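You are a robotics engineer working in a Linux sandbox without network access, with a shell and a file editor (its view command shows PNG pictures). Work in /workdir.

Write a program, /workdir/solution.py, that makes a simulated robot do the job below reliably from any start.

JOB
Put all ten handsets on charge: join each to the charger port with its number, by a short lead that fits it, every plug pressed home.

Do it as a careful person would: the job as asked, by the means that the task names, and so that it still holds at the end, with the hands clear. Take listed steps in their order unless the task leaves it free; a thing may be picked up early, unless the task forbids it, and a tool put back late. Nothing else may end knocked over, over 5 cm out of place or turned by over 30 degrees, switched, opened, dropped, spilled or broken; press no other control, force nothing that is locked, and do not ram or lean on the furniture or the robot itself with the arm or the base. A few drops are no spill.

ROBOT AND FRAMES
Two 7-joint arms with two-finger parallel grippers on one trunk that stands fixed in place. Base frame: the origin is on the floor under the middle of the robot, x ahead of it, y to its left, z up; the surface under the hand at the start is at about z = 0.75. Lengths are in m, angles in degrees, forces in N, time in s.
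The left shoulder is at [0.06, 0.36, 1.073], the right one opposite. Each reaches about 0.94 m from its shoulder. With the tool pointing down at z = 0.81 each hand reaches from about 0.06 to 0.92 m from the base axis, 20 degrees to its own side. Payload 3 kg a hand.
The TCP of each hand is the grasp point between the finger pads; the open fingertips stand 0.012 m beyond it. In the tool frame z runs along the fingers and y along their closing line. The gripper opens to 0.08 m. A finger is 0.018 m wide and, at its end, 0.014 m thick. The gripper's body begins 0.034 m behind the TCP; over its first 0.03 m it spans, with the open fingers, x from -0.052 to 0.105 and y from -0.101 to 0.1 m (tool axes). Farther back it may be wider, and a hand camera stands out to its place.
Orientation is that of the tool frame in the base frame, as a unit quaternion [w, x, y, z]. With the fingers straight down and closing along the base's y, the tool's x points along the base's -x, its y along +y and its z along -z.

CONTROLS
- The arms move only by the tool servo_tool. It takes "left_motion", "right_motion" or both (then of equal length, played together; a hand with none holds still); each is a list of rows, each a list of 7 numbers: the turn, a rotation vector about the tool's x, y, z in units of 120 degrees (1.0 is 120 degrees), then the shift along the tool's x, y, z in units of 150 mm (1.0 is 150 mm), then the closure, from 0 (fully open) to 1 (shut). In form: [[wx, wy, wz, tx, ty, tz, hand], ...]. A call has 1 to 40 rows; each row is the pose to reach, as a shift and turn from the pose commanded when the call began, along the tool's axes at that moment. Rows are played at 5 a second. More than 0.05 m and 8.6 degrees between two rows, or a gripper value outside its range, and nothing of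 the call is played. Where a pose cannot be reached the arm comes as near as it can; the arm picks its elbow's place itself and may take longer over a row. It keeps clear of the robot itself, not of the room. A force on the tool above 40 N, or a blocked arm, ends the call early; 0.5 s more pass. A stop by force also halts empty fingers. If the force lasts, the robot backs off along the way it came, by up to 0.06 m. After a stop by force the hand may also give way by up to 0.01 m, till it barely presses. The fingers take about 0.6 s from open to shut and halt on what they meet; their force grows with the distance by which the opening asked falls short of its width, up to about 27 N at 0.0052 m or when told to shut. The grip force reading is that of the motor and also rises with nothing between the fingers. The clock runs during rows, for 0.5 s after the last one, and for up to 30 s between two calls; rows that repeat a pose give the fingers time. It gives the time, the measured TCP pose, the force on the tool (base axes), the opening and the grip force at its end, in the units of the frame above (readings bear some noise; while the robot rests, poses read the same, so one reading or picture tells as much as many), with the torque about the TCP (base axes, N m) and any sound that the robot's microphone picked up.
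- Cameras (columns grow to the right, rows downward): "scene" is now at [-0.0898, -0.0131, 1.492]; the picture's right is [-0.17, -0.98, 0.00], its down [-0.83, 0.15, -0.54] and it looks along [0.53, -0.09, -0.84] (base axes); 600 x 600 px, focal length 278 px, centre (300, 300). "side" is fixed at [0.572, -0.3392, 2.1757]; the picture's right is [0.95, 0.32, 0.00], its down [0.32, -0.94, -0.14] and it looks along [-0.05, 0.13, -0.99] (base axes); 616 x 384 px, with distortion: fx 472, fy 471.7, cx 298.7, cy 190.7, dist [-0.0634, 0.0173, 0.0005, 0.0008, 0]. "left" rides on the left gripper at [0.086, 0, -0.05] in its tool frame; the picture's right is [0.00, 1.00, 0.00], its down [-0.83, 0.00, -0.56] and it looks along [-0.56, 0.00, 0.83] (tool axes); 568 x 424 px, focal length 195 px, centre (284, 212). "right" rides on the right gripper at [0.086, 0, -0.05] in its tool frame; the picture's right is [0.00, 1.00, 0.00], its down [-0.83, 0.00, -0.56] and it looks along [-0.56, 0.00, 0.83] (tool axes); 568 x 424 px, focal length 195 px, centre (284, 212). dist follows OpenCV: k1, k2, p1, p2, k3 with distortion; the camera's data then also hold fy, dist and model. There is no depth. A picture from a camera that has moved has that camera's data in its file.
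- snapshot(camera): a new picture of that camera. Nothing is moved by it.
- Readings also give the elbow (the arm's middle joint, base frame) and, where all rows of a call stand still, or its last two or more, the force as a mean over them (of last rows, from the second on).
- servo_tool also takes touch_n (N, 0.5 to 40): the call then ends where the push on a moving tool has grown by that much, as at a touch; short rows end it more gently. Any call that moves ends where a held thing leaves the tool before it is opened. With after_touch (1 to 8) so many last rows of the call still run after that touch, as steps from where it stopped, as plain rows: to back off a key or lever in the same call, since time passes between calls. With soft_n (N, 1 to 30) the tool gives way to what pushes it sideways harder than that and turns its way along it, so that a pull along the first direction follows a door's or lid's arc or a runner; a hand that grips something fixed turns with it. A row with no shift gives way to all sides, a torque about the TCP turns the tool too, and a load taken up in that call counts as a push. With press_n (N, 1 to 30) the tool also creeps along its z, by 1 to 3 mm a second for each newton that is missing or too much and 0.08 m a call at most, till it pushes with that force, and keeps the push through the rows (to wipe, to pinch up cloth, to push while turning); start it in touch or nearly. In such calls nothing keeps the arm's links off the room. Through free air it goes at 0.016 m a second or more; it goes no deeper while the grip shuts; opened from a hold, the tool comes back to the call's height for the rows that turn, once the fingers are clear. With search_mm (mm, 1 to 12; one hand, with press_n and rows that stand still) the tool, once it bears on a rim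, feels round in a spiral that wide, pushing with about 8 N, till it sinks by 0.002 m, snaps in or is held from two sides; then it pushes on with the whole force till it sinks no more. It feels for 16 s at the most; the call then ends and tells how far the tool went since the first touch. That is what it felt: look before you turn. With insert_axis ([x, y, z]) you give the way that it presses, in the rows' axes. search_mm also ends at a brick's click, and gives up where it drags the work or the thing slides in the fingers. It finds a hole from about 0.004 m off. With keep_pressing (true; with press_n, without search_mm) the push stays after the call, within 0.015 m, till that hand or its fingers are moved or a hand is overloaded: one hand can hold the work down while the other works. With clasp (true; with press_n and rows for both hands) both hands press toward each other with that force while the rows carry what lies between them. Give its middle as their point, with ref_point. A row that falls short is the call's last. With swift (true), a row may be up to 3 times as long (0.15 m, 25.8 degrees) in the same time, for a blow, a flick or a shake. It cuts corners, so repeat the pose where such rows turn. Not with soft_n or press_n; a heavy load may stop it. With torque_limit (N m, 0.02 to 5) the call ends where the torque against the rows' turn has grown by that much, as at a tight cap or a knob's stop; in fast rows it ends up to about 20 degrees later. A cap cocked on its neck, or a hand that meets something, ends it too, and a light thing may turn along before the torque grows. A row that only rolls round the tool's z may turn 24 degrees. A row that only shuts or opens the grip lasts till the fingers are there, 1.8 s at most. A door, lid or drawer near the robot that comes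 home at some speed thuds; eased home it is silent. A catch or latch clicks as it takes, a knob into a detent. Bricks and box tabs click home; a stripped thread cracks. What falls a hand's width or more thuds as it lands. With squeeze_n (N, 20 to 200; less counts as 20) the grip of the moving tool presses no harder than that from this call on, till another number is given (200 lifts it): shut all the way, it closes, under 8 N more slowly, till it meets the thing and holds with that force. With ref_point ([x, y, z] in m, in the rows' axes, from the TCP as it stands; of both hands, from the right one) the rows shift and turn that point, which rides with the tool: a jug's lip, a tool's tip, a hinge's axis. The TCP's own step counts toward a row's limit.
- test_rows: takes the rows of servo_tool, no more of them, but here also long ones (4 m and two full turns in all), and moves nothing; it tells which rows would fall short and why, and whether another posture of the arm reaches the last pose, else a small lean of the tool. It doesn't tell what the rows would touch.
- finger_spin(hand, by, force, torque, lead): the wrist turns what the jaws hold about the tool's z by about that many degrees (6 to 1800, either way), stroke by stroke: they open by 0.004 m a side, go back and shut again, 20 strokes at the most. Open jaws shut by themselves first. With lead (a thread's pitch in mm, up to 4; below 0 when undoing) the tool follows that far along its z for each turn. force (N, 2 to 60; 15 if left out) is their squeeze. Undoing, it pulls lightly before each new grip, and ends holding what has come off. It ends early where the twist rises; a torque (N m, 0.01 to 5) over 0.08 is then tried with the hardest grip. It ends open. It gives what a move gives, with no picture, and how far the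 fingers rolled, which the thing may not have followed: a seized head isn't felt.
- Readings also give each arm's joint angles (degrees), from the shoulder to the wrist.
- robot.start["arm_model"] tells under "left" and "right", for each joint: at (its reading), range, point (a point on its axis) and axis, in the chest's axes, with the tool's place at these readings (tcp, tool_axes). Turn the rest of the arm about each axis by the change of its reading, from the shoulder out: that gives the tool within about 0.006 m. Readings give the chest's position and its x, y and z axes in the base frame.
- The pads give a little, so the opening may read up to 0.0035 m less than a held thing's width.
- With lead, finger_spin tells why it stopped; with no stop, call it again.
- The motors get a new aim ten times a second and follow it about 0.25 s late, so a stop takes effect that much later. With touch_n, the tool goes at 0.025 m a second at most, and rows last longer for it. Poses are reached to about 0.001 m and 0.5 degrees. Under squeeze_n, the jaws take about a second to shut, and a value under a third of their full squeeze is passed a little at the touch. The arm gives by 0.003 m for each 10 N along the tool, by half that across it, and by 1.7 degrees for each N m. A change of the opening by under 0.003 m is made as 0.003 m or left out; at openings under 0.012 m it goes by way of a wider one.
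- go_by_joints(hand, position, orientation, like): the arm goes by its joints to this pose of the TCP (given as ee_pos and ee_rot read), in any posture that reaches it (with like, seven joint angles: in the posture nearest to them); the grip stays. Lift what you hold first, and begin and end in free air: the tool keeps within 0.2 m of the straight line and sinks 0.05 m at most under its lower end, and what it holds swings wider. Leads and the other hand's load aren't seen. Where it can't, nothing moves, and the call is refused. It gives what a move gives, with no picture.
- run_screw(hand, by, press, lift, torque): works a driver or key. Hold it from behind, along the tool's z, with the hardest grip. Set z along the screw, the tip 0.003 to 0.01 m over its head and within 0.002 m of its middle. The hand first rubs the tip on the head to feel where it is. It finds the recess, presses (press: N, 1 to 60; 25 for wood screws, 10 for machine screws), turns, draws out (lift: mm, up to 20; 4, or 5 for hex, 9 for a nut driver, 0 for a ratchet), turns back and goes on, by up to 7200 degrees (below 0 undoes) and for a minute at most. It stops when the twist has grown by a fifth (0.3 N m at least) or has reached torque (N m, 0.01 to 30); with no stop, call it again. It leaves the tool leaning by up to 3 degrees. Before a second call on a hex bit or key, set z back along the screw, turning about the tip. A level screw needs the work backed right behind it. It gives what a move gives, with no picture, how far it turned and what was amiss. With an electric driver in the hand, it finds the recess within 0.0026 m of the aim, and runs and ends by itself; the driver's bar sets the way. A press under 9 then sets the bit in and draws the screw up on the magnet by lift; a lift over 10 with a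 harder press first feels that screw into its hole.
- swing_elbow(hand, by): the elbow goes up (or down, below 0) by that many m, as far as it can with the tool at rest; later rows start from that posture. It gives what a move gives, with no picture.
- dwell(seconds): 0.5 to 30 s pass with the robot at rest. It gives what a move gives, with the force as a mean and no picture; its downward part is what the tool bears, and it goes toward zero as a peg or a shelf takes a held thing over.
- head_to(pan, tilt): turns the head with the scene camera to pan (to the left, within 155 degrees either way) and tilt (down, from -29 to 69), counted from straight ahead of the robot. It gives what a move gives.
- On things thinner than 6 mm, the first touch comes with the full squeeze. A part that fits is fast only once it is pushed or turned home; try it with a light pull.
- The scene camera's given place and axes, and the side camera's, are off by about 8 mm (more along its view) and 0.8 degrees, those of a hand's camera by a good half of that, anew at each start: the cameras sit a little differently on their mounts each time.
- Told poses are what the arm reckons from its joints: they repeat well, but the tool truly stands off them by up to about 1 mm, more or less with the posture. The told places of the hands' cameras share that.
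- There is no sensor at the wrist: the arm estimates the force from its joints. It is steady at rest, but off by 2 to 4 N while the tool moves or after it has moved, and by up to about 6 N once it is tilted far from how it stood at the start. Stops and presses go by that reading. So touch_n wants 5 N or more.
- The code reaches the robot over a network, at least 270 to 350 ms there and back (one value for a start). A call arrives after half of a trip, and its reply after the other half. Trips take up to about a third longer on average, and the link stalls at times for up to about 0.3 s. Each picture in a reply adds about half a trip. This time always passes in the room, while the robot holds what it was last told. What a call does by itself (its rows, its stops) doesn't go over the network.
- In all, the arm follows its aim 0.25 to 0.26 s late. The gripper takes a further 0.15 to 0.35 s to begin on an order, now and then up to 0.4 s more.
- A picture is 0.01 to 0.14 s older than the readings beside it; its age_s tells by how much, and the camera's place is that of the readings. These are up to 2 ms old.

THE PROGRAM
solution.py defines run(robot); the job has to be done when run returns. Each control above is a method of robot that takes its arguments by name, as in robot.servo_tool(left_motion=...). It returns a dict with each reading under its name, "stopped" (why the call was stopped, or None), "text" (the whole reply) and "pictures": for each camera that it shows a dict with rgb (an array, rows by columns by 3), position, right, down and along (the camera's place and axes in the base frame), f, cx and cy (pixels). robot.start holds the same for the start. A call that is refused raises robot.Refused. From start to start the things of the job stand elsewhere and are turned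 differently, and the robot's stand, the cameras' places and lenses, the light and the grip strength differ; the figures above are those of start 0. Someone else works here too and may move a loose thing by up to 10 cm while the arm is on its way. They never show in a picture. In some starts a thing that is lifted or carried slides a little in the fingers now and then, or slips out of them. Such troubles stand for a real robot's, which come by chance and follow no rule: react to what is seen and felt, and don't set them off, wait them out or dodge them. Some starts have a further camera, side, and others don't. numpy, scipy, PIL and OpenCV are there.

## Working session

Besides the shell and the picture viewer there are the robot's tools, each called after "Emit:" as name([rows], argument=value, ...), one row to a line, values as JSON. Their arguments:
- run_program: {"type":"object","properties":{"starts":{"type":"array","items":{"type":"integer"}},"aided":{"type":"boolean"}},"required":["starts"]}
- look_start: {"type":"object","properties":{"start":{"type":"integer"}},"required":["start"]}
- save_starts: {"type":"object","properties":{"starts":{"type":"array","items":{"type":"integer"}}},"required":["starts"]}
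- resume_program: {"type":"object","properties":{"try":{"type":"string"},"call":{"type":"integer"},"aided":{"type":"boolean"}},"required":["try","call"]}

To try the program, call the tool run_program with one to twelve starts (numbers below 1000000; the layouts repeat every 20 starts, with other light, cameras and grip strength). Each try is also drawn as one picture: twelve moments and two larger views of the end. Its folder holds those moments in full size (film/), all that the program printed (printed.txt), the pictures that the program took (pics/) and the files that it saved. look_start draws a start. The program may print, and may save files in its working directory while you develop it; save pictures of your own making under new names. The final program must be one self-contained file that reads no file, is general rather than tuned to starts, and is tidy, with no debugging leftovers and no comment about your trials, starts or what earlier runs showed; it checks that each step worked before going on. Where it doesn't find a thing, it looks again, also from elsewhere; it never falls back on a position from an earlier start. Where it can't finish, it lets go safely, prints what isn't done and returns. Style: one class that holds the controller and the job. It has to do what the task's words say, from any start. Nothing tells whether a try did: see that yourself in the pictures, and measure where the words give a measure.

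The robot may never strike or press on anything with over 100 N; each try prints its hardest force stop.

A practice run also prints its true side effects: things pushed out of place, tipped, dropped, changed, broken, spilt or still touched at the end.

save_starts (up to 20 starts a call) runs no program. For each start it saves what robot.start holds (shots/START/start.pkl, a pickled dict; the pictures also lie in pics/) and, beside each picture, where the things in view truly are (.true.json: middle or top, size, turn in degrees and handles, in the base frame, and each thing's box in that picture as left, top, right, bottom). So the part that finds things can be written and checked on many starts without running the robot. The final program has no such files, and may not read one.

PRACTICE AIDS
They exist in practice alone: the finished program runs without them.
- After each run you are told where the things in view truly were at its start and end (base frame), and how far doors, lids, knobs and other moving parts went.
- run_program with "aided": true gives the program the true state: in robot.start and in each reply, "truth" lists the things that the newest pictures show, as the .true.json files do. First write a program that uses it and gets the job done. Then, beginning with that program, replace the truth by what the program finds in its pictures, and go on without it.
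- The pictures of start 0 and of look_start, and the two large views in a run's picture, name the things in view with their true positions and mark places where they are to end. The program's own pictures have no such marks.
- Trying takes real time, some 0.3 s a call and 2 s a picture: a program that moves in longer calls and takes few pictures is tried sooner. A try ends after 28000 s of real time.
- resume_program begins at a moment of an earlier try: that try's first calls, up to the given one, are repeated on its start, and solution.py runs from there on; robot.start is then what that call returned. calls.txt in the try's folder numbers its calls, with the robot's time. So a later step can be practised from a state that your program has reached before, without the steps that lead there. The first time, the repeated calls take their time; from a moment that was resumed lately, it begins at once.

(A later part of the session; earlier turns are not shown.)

View /workdir/tmp/r0.png

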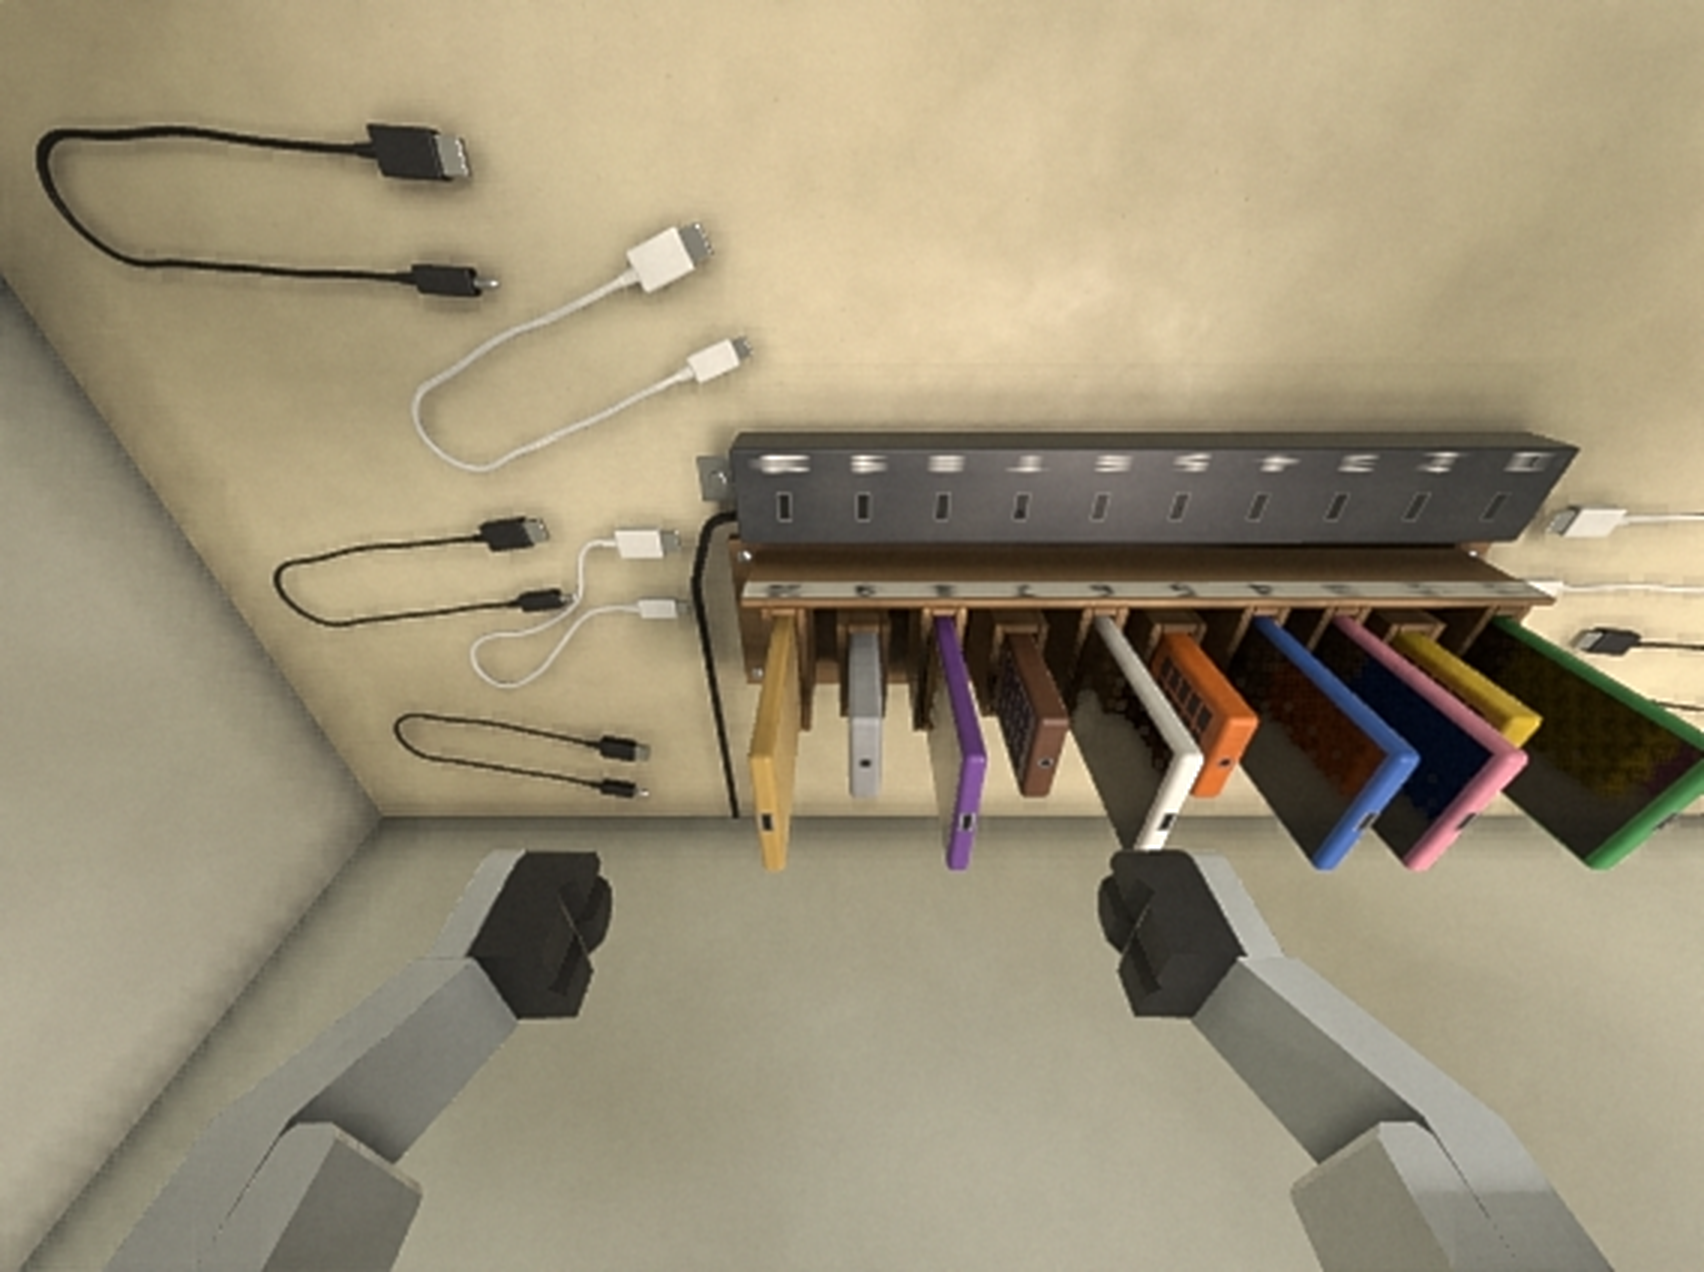

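View /workdir/tmp/scene_0.png

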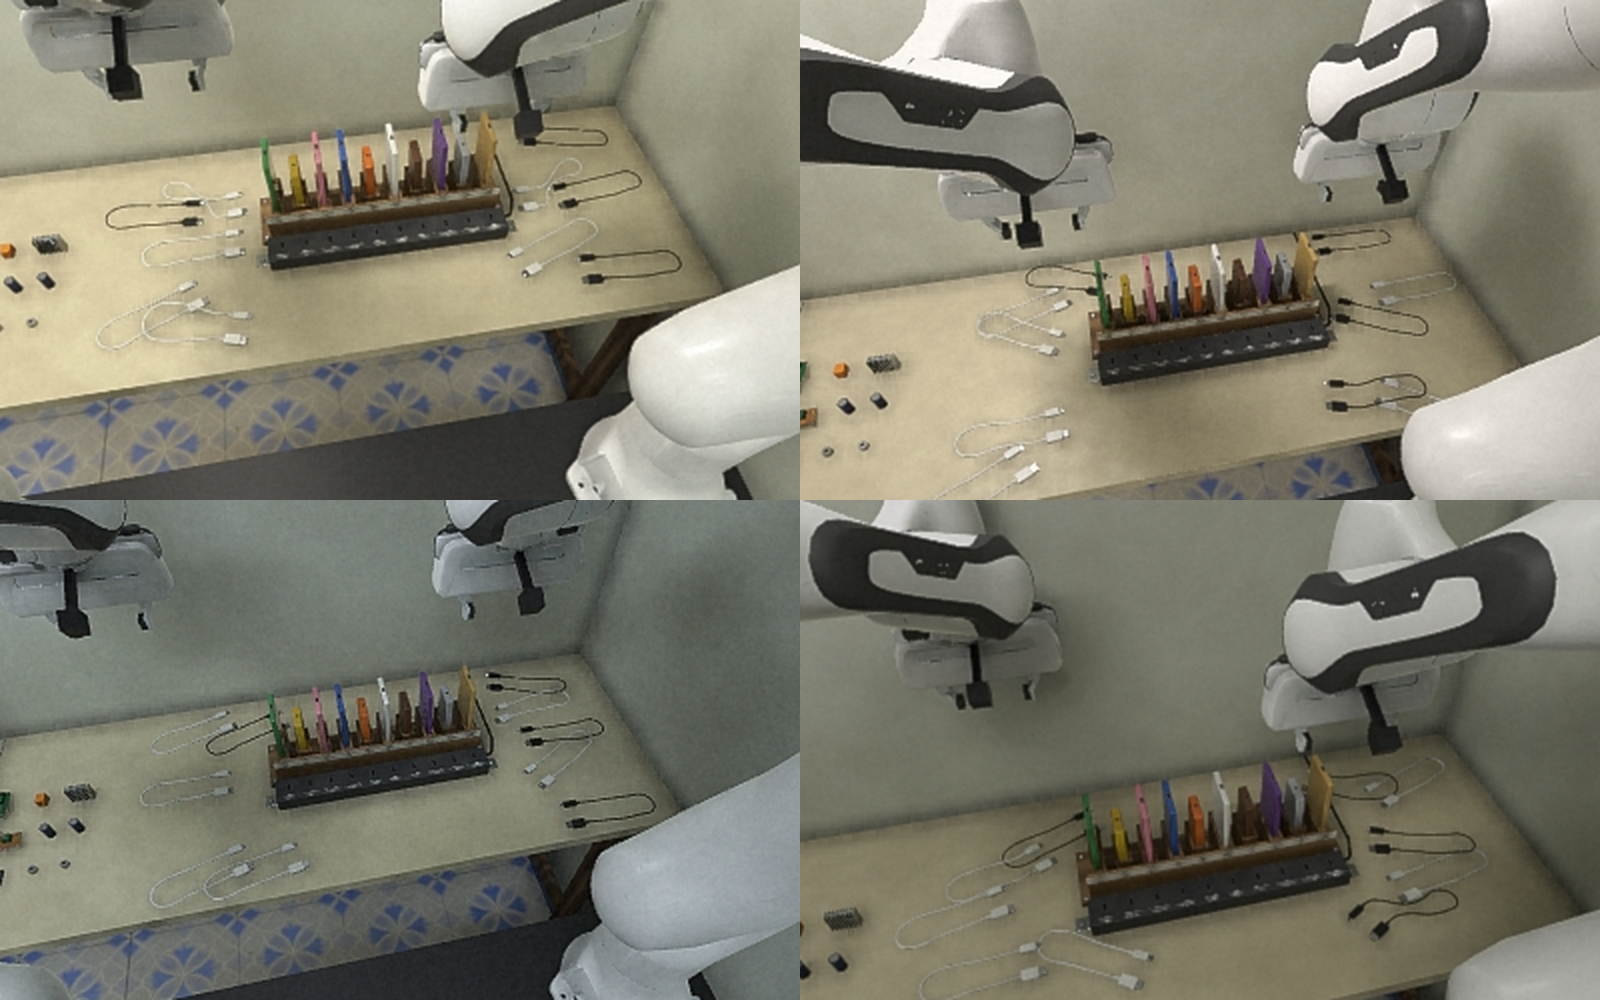

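View /workdir/tmp/scene_4.png

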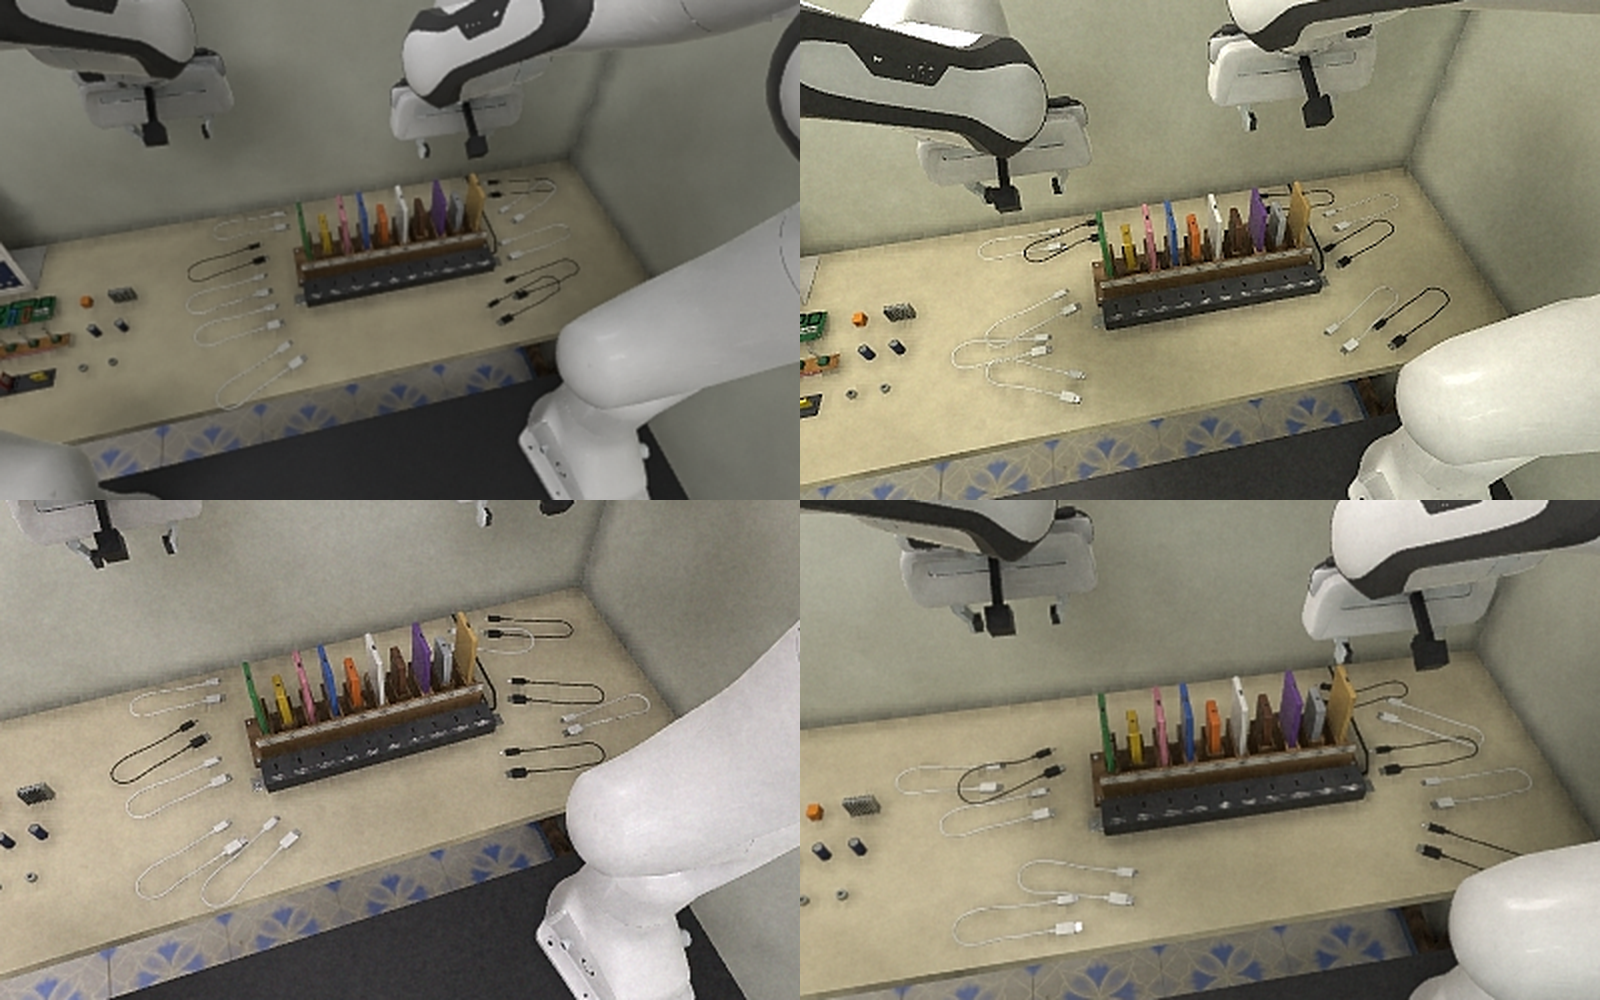

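View /workdir/tmp/scene_8.png

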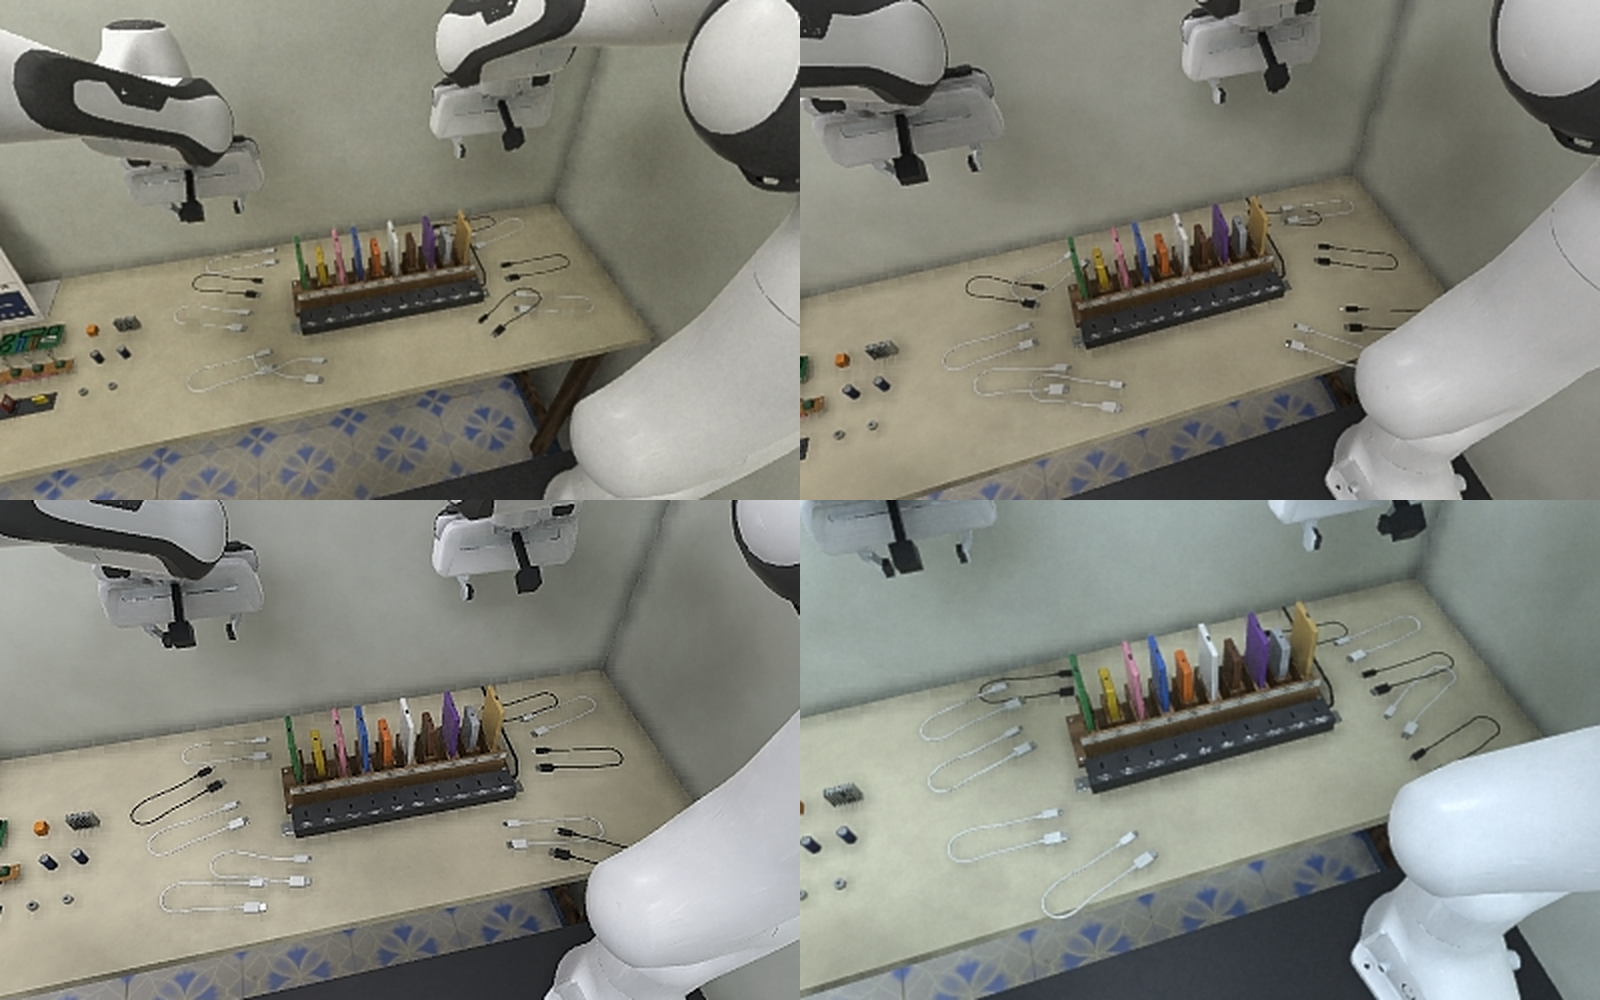

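View /workdir/tmp/scene_12.png

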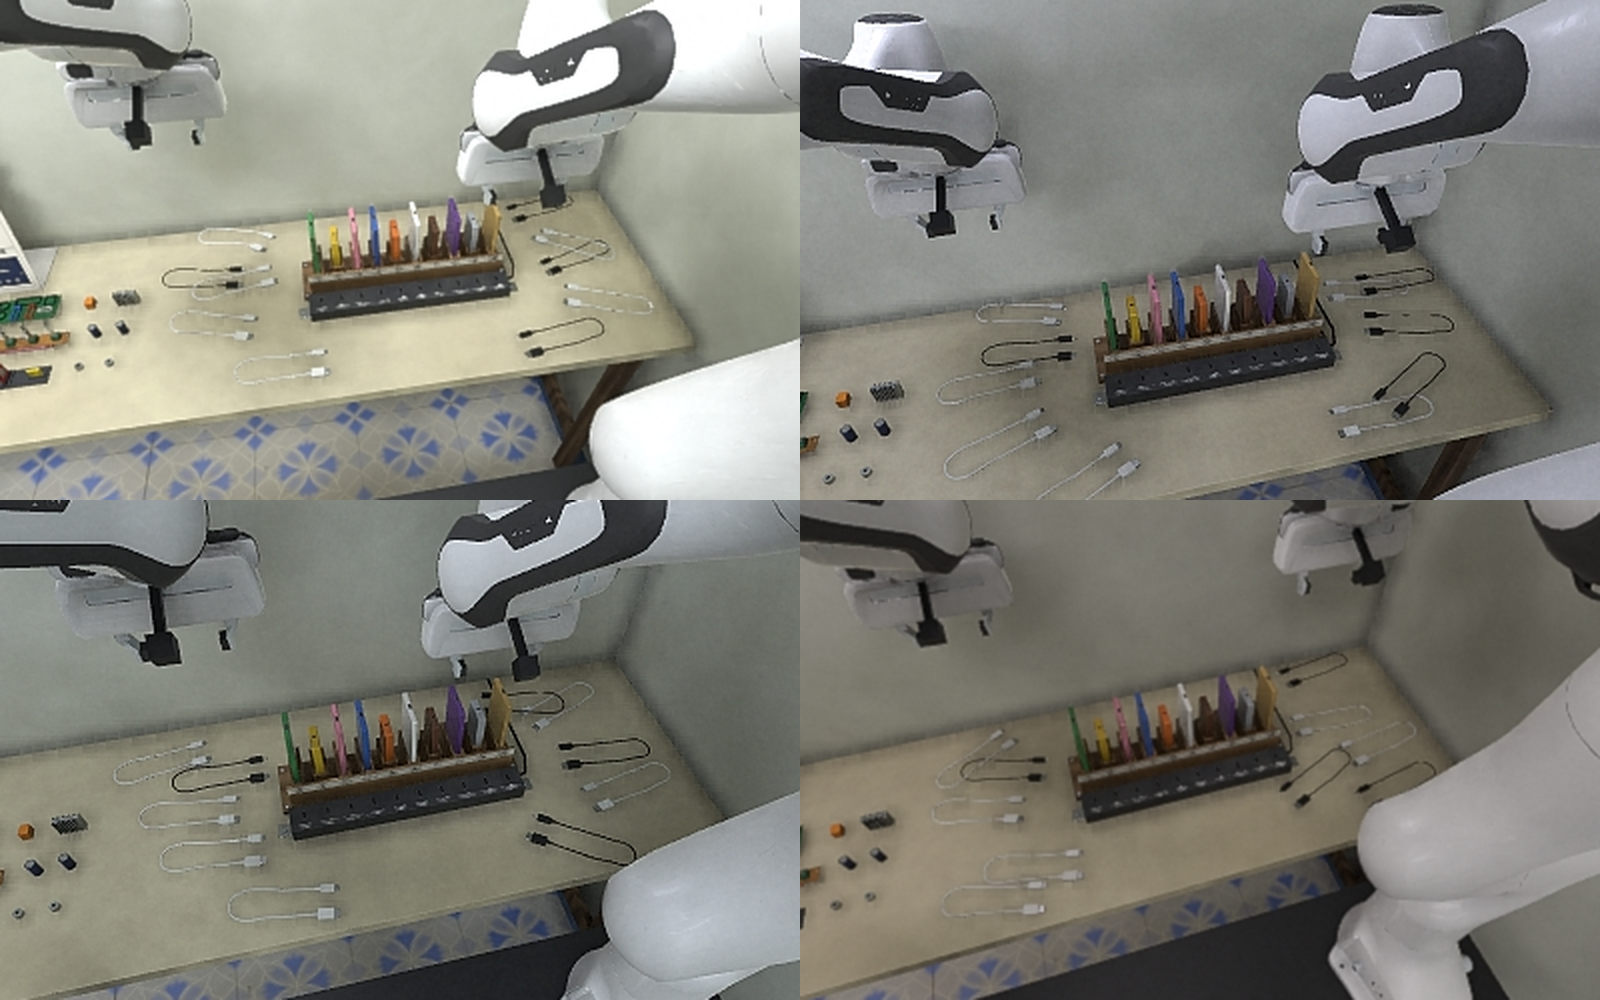

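View /workdir/tmp/scene_16.png

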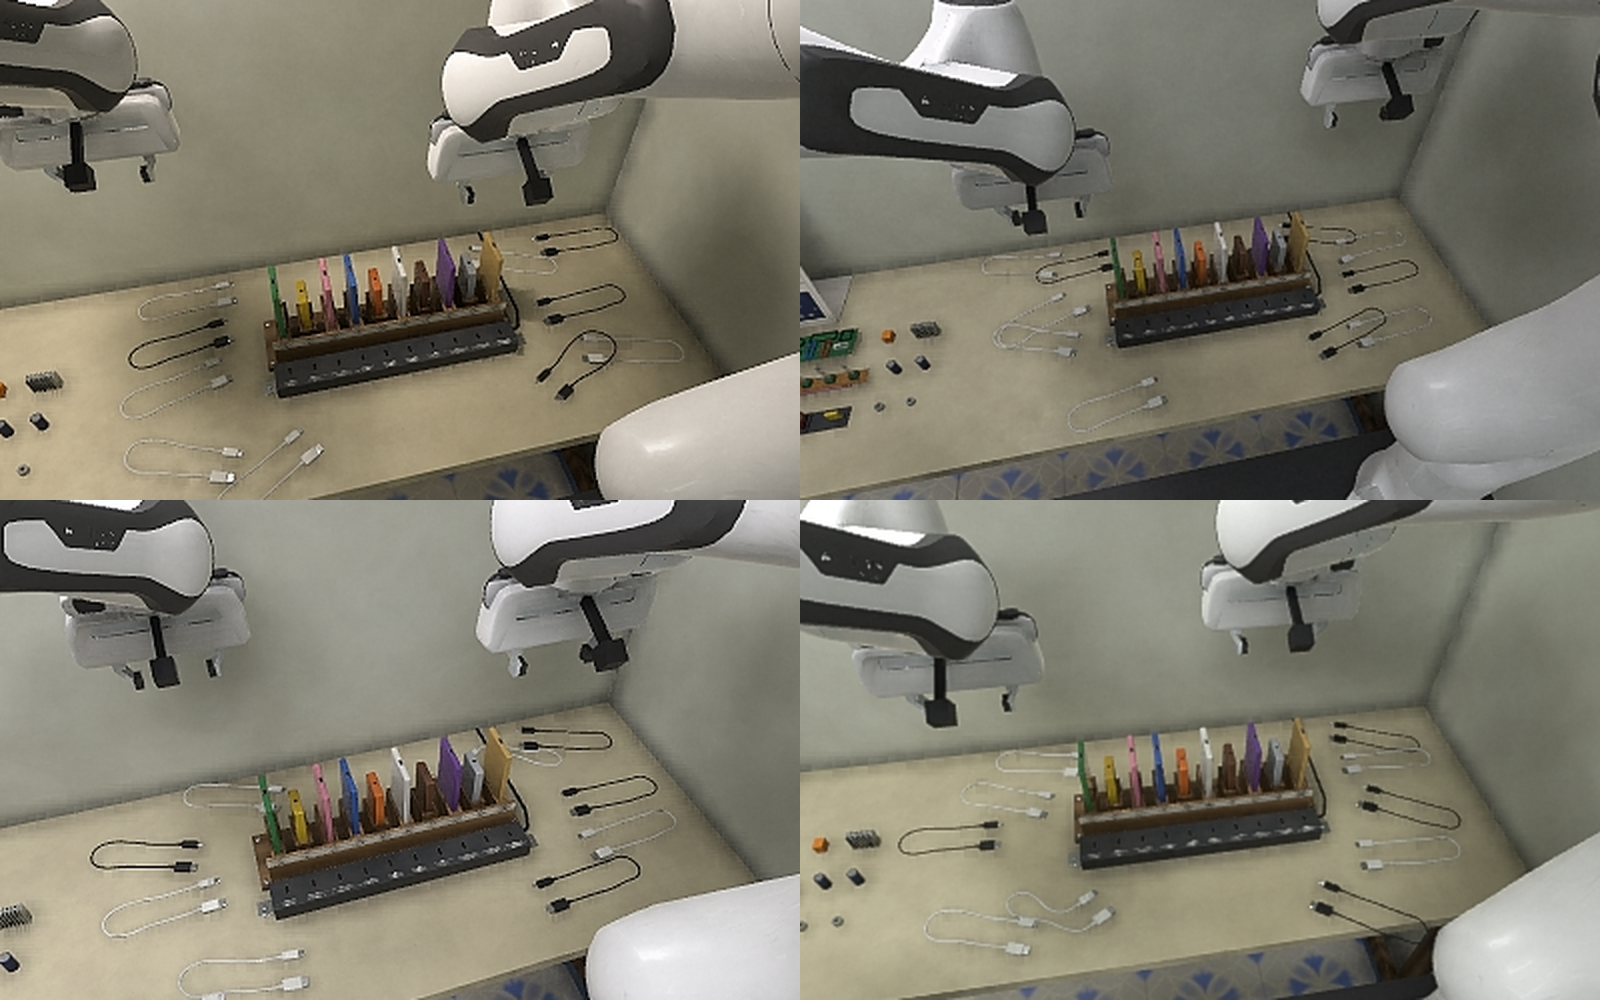

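```bash
cd /workdir; mkdir -p dev; cat > dev/base.py <<'EOF'
import time, json, pickle
import numpy as np
import cv2
from scipy.spatial.transform import Rotation as Rot

def unit(v):
    v=np.asarray(v,float); return v/np.linalg.norm(v)
def frame(z,x):
    z=unit(z); x=np.asarray(x,float); x=unit(x-z*(x@z)); return np.column_stack([x,np.cross(z,x),z])
def rot(axis,deg): return Rot.from_rotvec(unit(axis)*np.radians(deg)).as_matrix()
DOWN=frame([0,0,-1],[-1,0,0])
class Base:
    def __init__(s,robot):
        s.r=robot; s.last=robot.start; s.grip={h:1-s.last[h+'_gripper_width']/0.08 for h in('left','right')}
        for h in s.grip: s.grip[h]=float(np.clip(s.grip[h],0,1))
        s.n=0; s.t0=time.time()
    def pose(s,h):
        q=s.last[h+'_ee_rot']
        return np.array(s.last[h+'_ee_pos'],float),Rot.from_quat([q[1],q[2],q[3],q[0]]).as_matrix()
    def rows(s,h,way,n=None,step=0.04,turn=8.0,grip=None):
        p0,R0=s.pose(h); out=[]; pa,Ra=p0,R0
        g=s.grip[h] if grip is None else grip
        for p,R in way:
            p=np.asarray(p,float); rv=Rot.from_matrix(Ra.T@R).as_rotvec()
            k=n or max(1,int(np.ceil(max(np.linalg.norm(p-pa)/step,np.degrees(np.linalg.norm(rv))/turn))))
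            for i in range(1,k+1):
                pi=pa+(p-pa)*i/k; Ri=Ra@Rot.from_rotvec(rv*i/k).as_matrix()
                out.append(list(np.degrees(Rot.from_matrix(R0.T@Ri).as_rotvec())/120)+list(R0.T@(pi-p0)/0.15)+[g])
            pa,Ra=p,R
        return [[float(x) for x in r] for r in out]
    def call(s,name,**kw):
        t=time.time()
        r=getattr(s.r,name)(**kw)
        s.last={**s.last,**r}
        print(f"[{name} sim {r.get('t')} real {time.time()-t:.1f}] stopped={r.get('stopped')} pics={list(r.get('pictures',{}) or {})}")
        return r
    def move(s,h,*way,grip=None,step=0.04,turn=8.0,**kw):
        if grip is not None: s.grip[h]=grip
        rows=s.rows(h,way,step=step,turn=turn)
        r=s.call('servo_tool',**{h+'_motion':rows},**kw)
        p,R=s.pose(h)
        print('   ',h,len(rows),'err mm',np.round((p-way[-1][0])*1000,1),'deg',round(np.degrees(Rot.from_matrix(R.T@way[-1][1]).magnitude()),2),'F',r[h+'_force'],'w',r[h+'_gripper_width'],'q',r[h+'_joint angles'])
        return r
    def snap(s,cam,name=None):
        r=s.call('snapshot',camera=cam)
        p=r['pictures'][cam]; s.n+=1
        d=dict(p); d['reading']={k:v for k,v in s.last.items() if k not in('pictures','arm_model')}
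        pickle.dump(d,open(f'{name or s.n}_{cam}.pkl','wb'))
        return p
EOF
cat > dev/e1.py <<'EOF'
def run(robot):
    b=Base(robot)
    print([m for m in dir(robot) if not m.startswith('_')])
    r=b.move('right',([0.42,-0.15,1.0],DOWN))
    print(r['text'])
    b.snap('right','a')
    print(b.last.get('truth'))
    Rv=frame([-0.56,0,-0.83],[-1,0,0])   # camera straight down
    b.move('right',([0.40,-0.15,1.0],Rv))
    b.snap('right','b')
    b.move('right',([0.50,-0.15,1.02],Rv))
    b.snap('right','c')
    b.move('right',([0.42,-0.15,1.0],DOWN),([0.44,-0.15,0.84],DOWN))
    b.snap('right','d')
    b.move('right',([0.40,-0.25,0.82],DOWN))
    b.snap('right','e')
    b.move('right',([0.36,-0.41,0.80],DOWN))
    b.snap('right','f')
    b.move('right',([0.36,-0.38,0.78],rot([0,0,1],-90)@DOWN))
    b.snap('right','g')
    b.snap('scene','h')
    print(b.last.get('truth'))
    b.call('dwell',seconds=10)
    print(time.time()-b.t0)
EOF
cat dev/base.py dev/e1.py > solution.py
```

```text
(no output)
```

Emit:
run_program(starts=[0], aided=true)

```text
start 0: the program ran to its end; ended at 30 s after 16 calls; force stops 0; side effects: none; picture: runs/003_start0/film.png
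truly, at the start (base frame, m): short white lead middle [0.637, 0.218, 0.752]; wide white plug middle [0.585, 0.145, 0.754], turned -2.0 degrees; narrow white plug middle [0.627, 0.15, 0.753], turned 107.0 degrees; short black lead middle [0.364, -0.5, 0.752]; wide black plug middle [0.348, -0.411, 0.754], turned 87.0 degrees; round-pin black plug middle [0.39, -0.414, 0.754], turned -109.0 degrees; short white lead middle [0.52, 0.238, 0.752]; wide white plug middle [0.5, 0.15, 0.754], turned -89.0 degrees; narrow white plug middle [0.542, 0.151, 0.753], turned 93.0 degrees; short white lead middle [0.38, 0.23, 0.756]; wide white plug middle [0.338, 0.153, 0.754], turned -105.0 degrees; narrow white plug middle [0.378, 0.142, 0.753], turned -79.0 degrees; short black lead middle [0.67, -0.495, 0.752]; wide black plug middle [0.67, -0.404, 0.754], turned 77.0 degrees; round-pin black plug middle [0.711, -0.414, 0.754], turned -118.0 degrees; short white lead middle [0.57, -0.426, 0.752]
truly, at the end (base frame, m): short white lead middle [0.637, 0.218, 0.752]; wide white plug middle [0.585, 0.145, 0.754], turned -2.0 degrees; narrow white plug middle [0.627, 0.15, 0.753], turned 107.0 degrees; short black lead middle [0.364, -0.5, 0.752]; wide black plug middle [0.348, -0.411, 0.754], turned 87.0 degrees; round-pin black plug middle [0.39, -0.414, 0.754], turned -109.0 degrees; short white lead middle [0.52, 0.238, 0.752]; wide white plug middle [0.5, 0.15, 0.754], turned -89.0 degrees; narrow white plug middle [0.542, 0.151, 0.753], turned 93.0 degrees; short white lead middle [0.38, 0.23, 0.756]; wide white plug middle [0.338, 0.153, 0.754], turned -105.0 degrees; narrow white plug middle [0.378, 0.142, 0.753], turned -79.0 degrees; short black lead middle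 [0.67, -0.495, 0.752]; wide black plug middle [0.67, -0.404, 0.754], turned 77.0 degrees; round-pin black plug middle [0.711, -0.414, 0.754], turned -118.0 degrees; short white lead middle [0.57, -0.426, 0.752]
top_z': 0.754}, {'name': 'wide white plug', 'centre': [0.585, 0.145, 0.754], 'size': [0.008, 0.016, 0.041], 'yaw': -2.0, 'tilt': 90, 'foot_top_z': [0.75, 0.758]}, {'name': 'narrow white plug', 'centre': [0.627, 0.15, 0.753], 'size': [0.007, 0.012, 0.036], 'yaw': 107.0, 'tilt': 90, 'foot_top_z': [0.75, 0.757]}, {'name': 'short black lead', 'centre': [0.364, -0.5, 0.752], 'corners': [[0.389, -0.433, 0.754], [0.347, -0.431, 0.754], [0.348, -0.556, 0.752], [0.378, -0.555, 0.752]], 'top_z': 0.754}, {'name': 'wide black plug', 'centre': [0.348, -0.411, 0.754], 'size': [0.008, 0.016, 0.041], 'yaw': 87.0, 'tilt': 90, 'foot_top_z': [0.75, 0.758]}, {'name': 'round-pin black plug', 'centre': [0.39, -0.414, 0.754], 'size': [0.008, 0.011, 0.041], 'yaw': -109.0, 'tilt': 90, 'foot_top_z': [0.75, 0.758]}, {'name': 'short white lead', 'centre': [0.52, 0.238, 0.752], 'corners': [[0.542, 0.168, 0.753], [0.534, 0.289, 0.752], [0.502, 0.288, 0.752], [0.5, 0.17, 0.754]], 'top_z': 0.754}, {'name': 'wide white plug', 'centre': [0.5, 0.15, 0.754], 'size': [0.008, 0.016, 0.041], 'yaw': -89.0, 'tilt': 90, 'foot_top_z': [0.75, 0.758]}, {'name': 'narrow white plug', 'centre': [0.542, 0.151, 0.753], 'size': [0.007, 0.012, 0.036], 'yaw': 93.0, 'tilt': 90, 'foot_top_z': [0.75, 0.757]}, {'name': 'short white lead', 'centre': [0.38, 0.23, 0.756], 'corners': [[0.412, 0.268, 0.759], [0.372, 0.281, 0.755], [0.343, 0.172, 0.754], [0.383, 0.159, 0.753]], 'top_z': 0.762}, {'name': 'wide white plug', 'centre': [0.338, 0.153, 0.754], 'size': [0.008, 0.016, 0.041], 'yaw': -105.0, 'tilt': 90, 'foot_top_z':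 [0.75, 0.758]}, {'name': 'narrow white plug', 'centre': [0.378, 0.142, 0.753], 'size': [0.007, 0.012, 0.036], 'yaw': -79.0, 'tilt': 90, 'foot_top_z': [0.75, 0.757]}, {'name': 'short black lead', 'centre': [0.67, -0.495, 0.752], 'corners': [[0.706, -0.433, 0.754], [0.665, -0.423, 0.754], [0.644, -0.546, 0.752], [0.674, -0.551, 0.752]], 'top_z': 0.754}, {'name': 'wide black plug', 'centre': [0.67, -0.404, 0.754], 'size': [0.008, 0.016, 0.041], 'yaw': 77.0, 'tilt': 90, 'foot_top_z': [0.75, 0.758]}, {'name': 'round-pin black plug', 'centre': [0.711, -0.414, 0.754], 'size': [0.008, 0.011, 0.041], 'yaw': -118.0, 'tilt': 90, 'foot_top_z': [0.75, 0.758]}, {'name': 'short white lead', 'centre': [0.57, -0.426, 0.752], 'corners': [[0.614, -0.467, 0.752], [0.554, -0.373, 0.753], [0.512, -0.376, 0.754], [0.595, -0.479, 0.752]], 'top_z': 0.754}]
[dwell sim 29.9 real 6.1] stopped=None pics=[]
22.357956647872925
```

```bash
cd /workdir; ls -R runs/003_start0 | head -70; cut -c1-260 runs/003_start0/printed.txt | head -70; cat runs/003_start0/calls.txt | cut -c1-150
```

```text
runs/003_start0:
a_right.pkl
b_right.pkl
c_right.pkl
calls.txt
d_right.pkl
e_right.pkl
f_right.pkl
film
film.png
g_right.pkl
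h_scene.pkl
pics
printed.txt
solution.py

runs/003_start0/film:
00_0s.png
01_6s.png
02_6s.png
03_11s.png
04_11s.png
05_18s.png
06_18s.png
07_19s.png
08_19s.png
09_30s.png
10_30s.png
11_30s.png

runs/003_start0/pics:
000_left.json
000_left.png
000_right.json
000_right.png
000_scene.json
000_scene.png
000_side.json
000_side.png
002_right.json
002_right.png
004_right.json
004_right.png
007_right.json
007_right.png
009_right.json
009_right.png
012_right.json
012_right.png
014_right.json
014_right.png
017_right.json
017_right.png
018_scene.json
018_scene.png
['Refused', 'start']
[servo_tool sim 1.4 real 1.1] stopped=None pics=[]
    right 3 err mm [-0.5 -0.1 -0.4] deg 0.28 F [1.4, -0.6, 1.6] w 0.08 q [14.5, -17.7, 15.9, 148.5, 6.2, 48.7, 25.7]
t: 1.4
left_ee_pos: [0.5072, 0.1631, 1.0682]
left_ee_rot: [0.0, 0.001, 1.0, 0.0]
left_force: [0.0, -0.4, 0.1]
left_wrist_torque: [0.06, 0.0, 0.01]
left_gripper_width: 0.08
left_finger_force: 0.1
left_joint angles: [18.1, -9.9, 5.4, 130.2, 1.1, 59.6, 22.9]
left_elbow: [0.0831, 0.3441, 1.3981]
right_ee_pos: [0.4195, -0.1501, 0.9996]
right_ee_rot: [0.001, 0.002, 1.0, -0.001]
right_force: [1.4, -0.6, 1.6]
right_wrist_torque: [0.07, 0.09, -0.1]
right_gripper_width: 0.08
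right_finger_force: 0.1
right_joint angles: [14.5, -17.7, 15.9, 148.5, 6.2, 48.7, 25.7]
right_elbow: [0.034, -0.3432, 1.3981]
right joints allow a turn about the tool's z of: [130.0, -280.0]
chest position: [0.0001, -0.0003, 1.073]
chest axes: [[1.0, 0.0, -0.0001], [0.0, 1.0, 0.0001], [0.0001, -0.0001, 1.0]]
head pan, tilt: [-10.0, 57.2]
[snapshot sim None real 0.7] stopped=None pics=['right']
[{'name': 'short white lead', 'centre': [0.637, 0.218, 0.752], 'corners': [[0.679, 0.252, 0.752], [0.659, 0.268, 0.752], [0.583, 0.164, 0.754], [0.625, 0.167, 0.753]], 'top_z': 0.754}, {'name': 'wide white plug', 'centre': [0.585, 0.145, 0.754], 'size': [0.008
[servo_tool sim 3.8 real 1.2] stopped=None pics=[]
    right 5 err mm [0.8 0.3 0.4] deg 0.33 F [1.0, -0.8, 0.1] w 0.08 q [13.6, -1.4, 11.3, 129.6, 14.1, 83.5, 19.0]
[snapshot sim None real 0.7] stopped=None pics=['right']
[servo_tool sim 5.9 real 0.9] stopped=None pics=[]
    right 3 err mm [-0.2 -0.2 -0.1] deg 0.24 F [-1.0, -0.1, 0.7] w 0.08 q [11.9, 12.5, 9.4, 108.5, 9.7, 91.3, 19.1]
[snapshot sim None real 0.8] stopped=None pics=['right']
[servo_tool sim 9.4 real 1.7] stopped=None pics=[]
    right 10 err mm [-1.   0.9 -0.6] deg 0.36 F [1.2, 1.1, 1.9] w 0.08 q [14.0, 8.8, 14.1, 149.9, -5.6, 21.6, 32.8]
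[snapshot sim None real 0.7] stopped=None pics=['right']
[servo_tool sim 11.4 real 1.2] stopped=None pics=[]
    right 3 err mm [-0.1 -0.7  0.2] deg 0.26 F [0.9, 1.0, 1.2] w 0.08 q [6.4, 3.8, 10.7, 163.4, -2.1, 12.8, 19.3]
[snapshot sim None real 1.0] stopped=None pics=['right']
[servo_tool sim 13.9 real 1.5] stopped=None pics=[]
    right 5 err mm [-0.6  0.5  1.3] deg 0.0 F [1.6, 1.6, 1.0] w 0.08 q [-9.5, 3.3, 0.1, 171.8, -0.2, 5.0, -9.3]
[snapshot sim None real 0.7] stopped=None pics=['right']
[servo_tool sim 17.8 real 2.0] stopped=None pics=[]
    right 12 err mm [-0.1  0.  -0.4] deg 0.73 F [1.0, 0.0, 1.6] w 0.08 q [8.3, 10.1, -3.3, 169.5, 30.7, 0.8, 64.9]
[snapshot sim None real 1.0] stopped=None pics=['right']
[snapshot sim None real 0.9] stopped=None pics=['scene']
[{'name': 'short white lead', 'centre': [0.637, 0.218, 0.752], 'corners': [[0.679, 0.252, 0.752], [0.659, 0.268, 0.752], [0.583, 0.164, 0.754], [0.625, 0.167, 0.753]], 'top_z': 0.754}, {'name': 'wide white plug', 'centre': [0.585, 0.145, 0.754], 'size': [0.008
[dwell sim 29.9 real 6.1] stopped=None pics=[]
22.357956647872925
1 1.4 s servo_tool
2 1.7 s snapshot
3 3.8 s servo_tool
4 4.2 s snapshot
5 5.9 s servo_tool
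6 6.3 s snapshot
7 9.4 s servo_tool
8 9.7 s snapshot
9 11.4 s servo_tool
10 11.9 s snapshot
11 13.9 s servo_tool
12 14.3 s snapshot
13 17.8 s servo_tool
14 18.2 s snapshot
15 18.8 s snapshot
16 29.9 s dwell
```

```bash
cd /workdir; cat > dev/mont.py <<'EOF'
import sys
from PIL import Image, ImageDraw
def mont(files,out,cols=2,scale=1.4,crop=None):
    ims=[]
    for f in files:
        m=Image.open(f).convert('RGB')
        if crop: m=m.crop(crop)
        m=m.resize((int(m.width*scale),int(m.height*scale)),Image.LANCZOS)
        ImageDraw.Draw(m).text((3,3),f.split('/')[-1],fill=(255,0,0)); ims.append(m)
    w=max(m.width for m in ims);h=max(m.height for m in ims)
    W=Image.new('RGB',(w*cols,h*((len(ims)+cols-1)//cols)))
    for i,m in enumerate(ims): W.paste(m,((i%cols)*w,(i//cols)*h))
    W.save(out)
if __name__=='__main__':
    a=sys.argv
    crop=None
    if ',' in a[4]: crop=tuple(int(v) for v in a[4].split(',')); fs=a[5:]
    else: fs=a[4:]
    mont(fs,a[1],int(a[2]),float(a[3]),crop)
EOF
P=runs/003_start0/pics; python3 dev/mont.py tmp/m.png 2 1.6 $P/004_right.png $P/007_right.png $P/009_right.png $P/012_right.png;  python3 dev/mont.py tmp/m2.png 2 1.6 $P/014_right.png $P/017_right.png
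```

```text
(no output)
```

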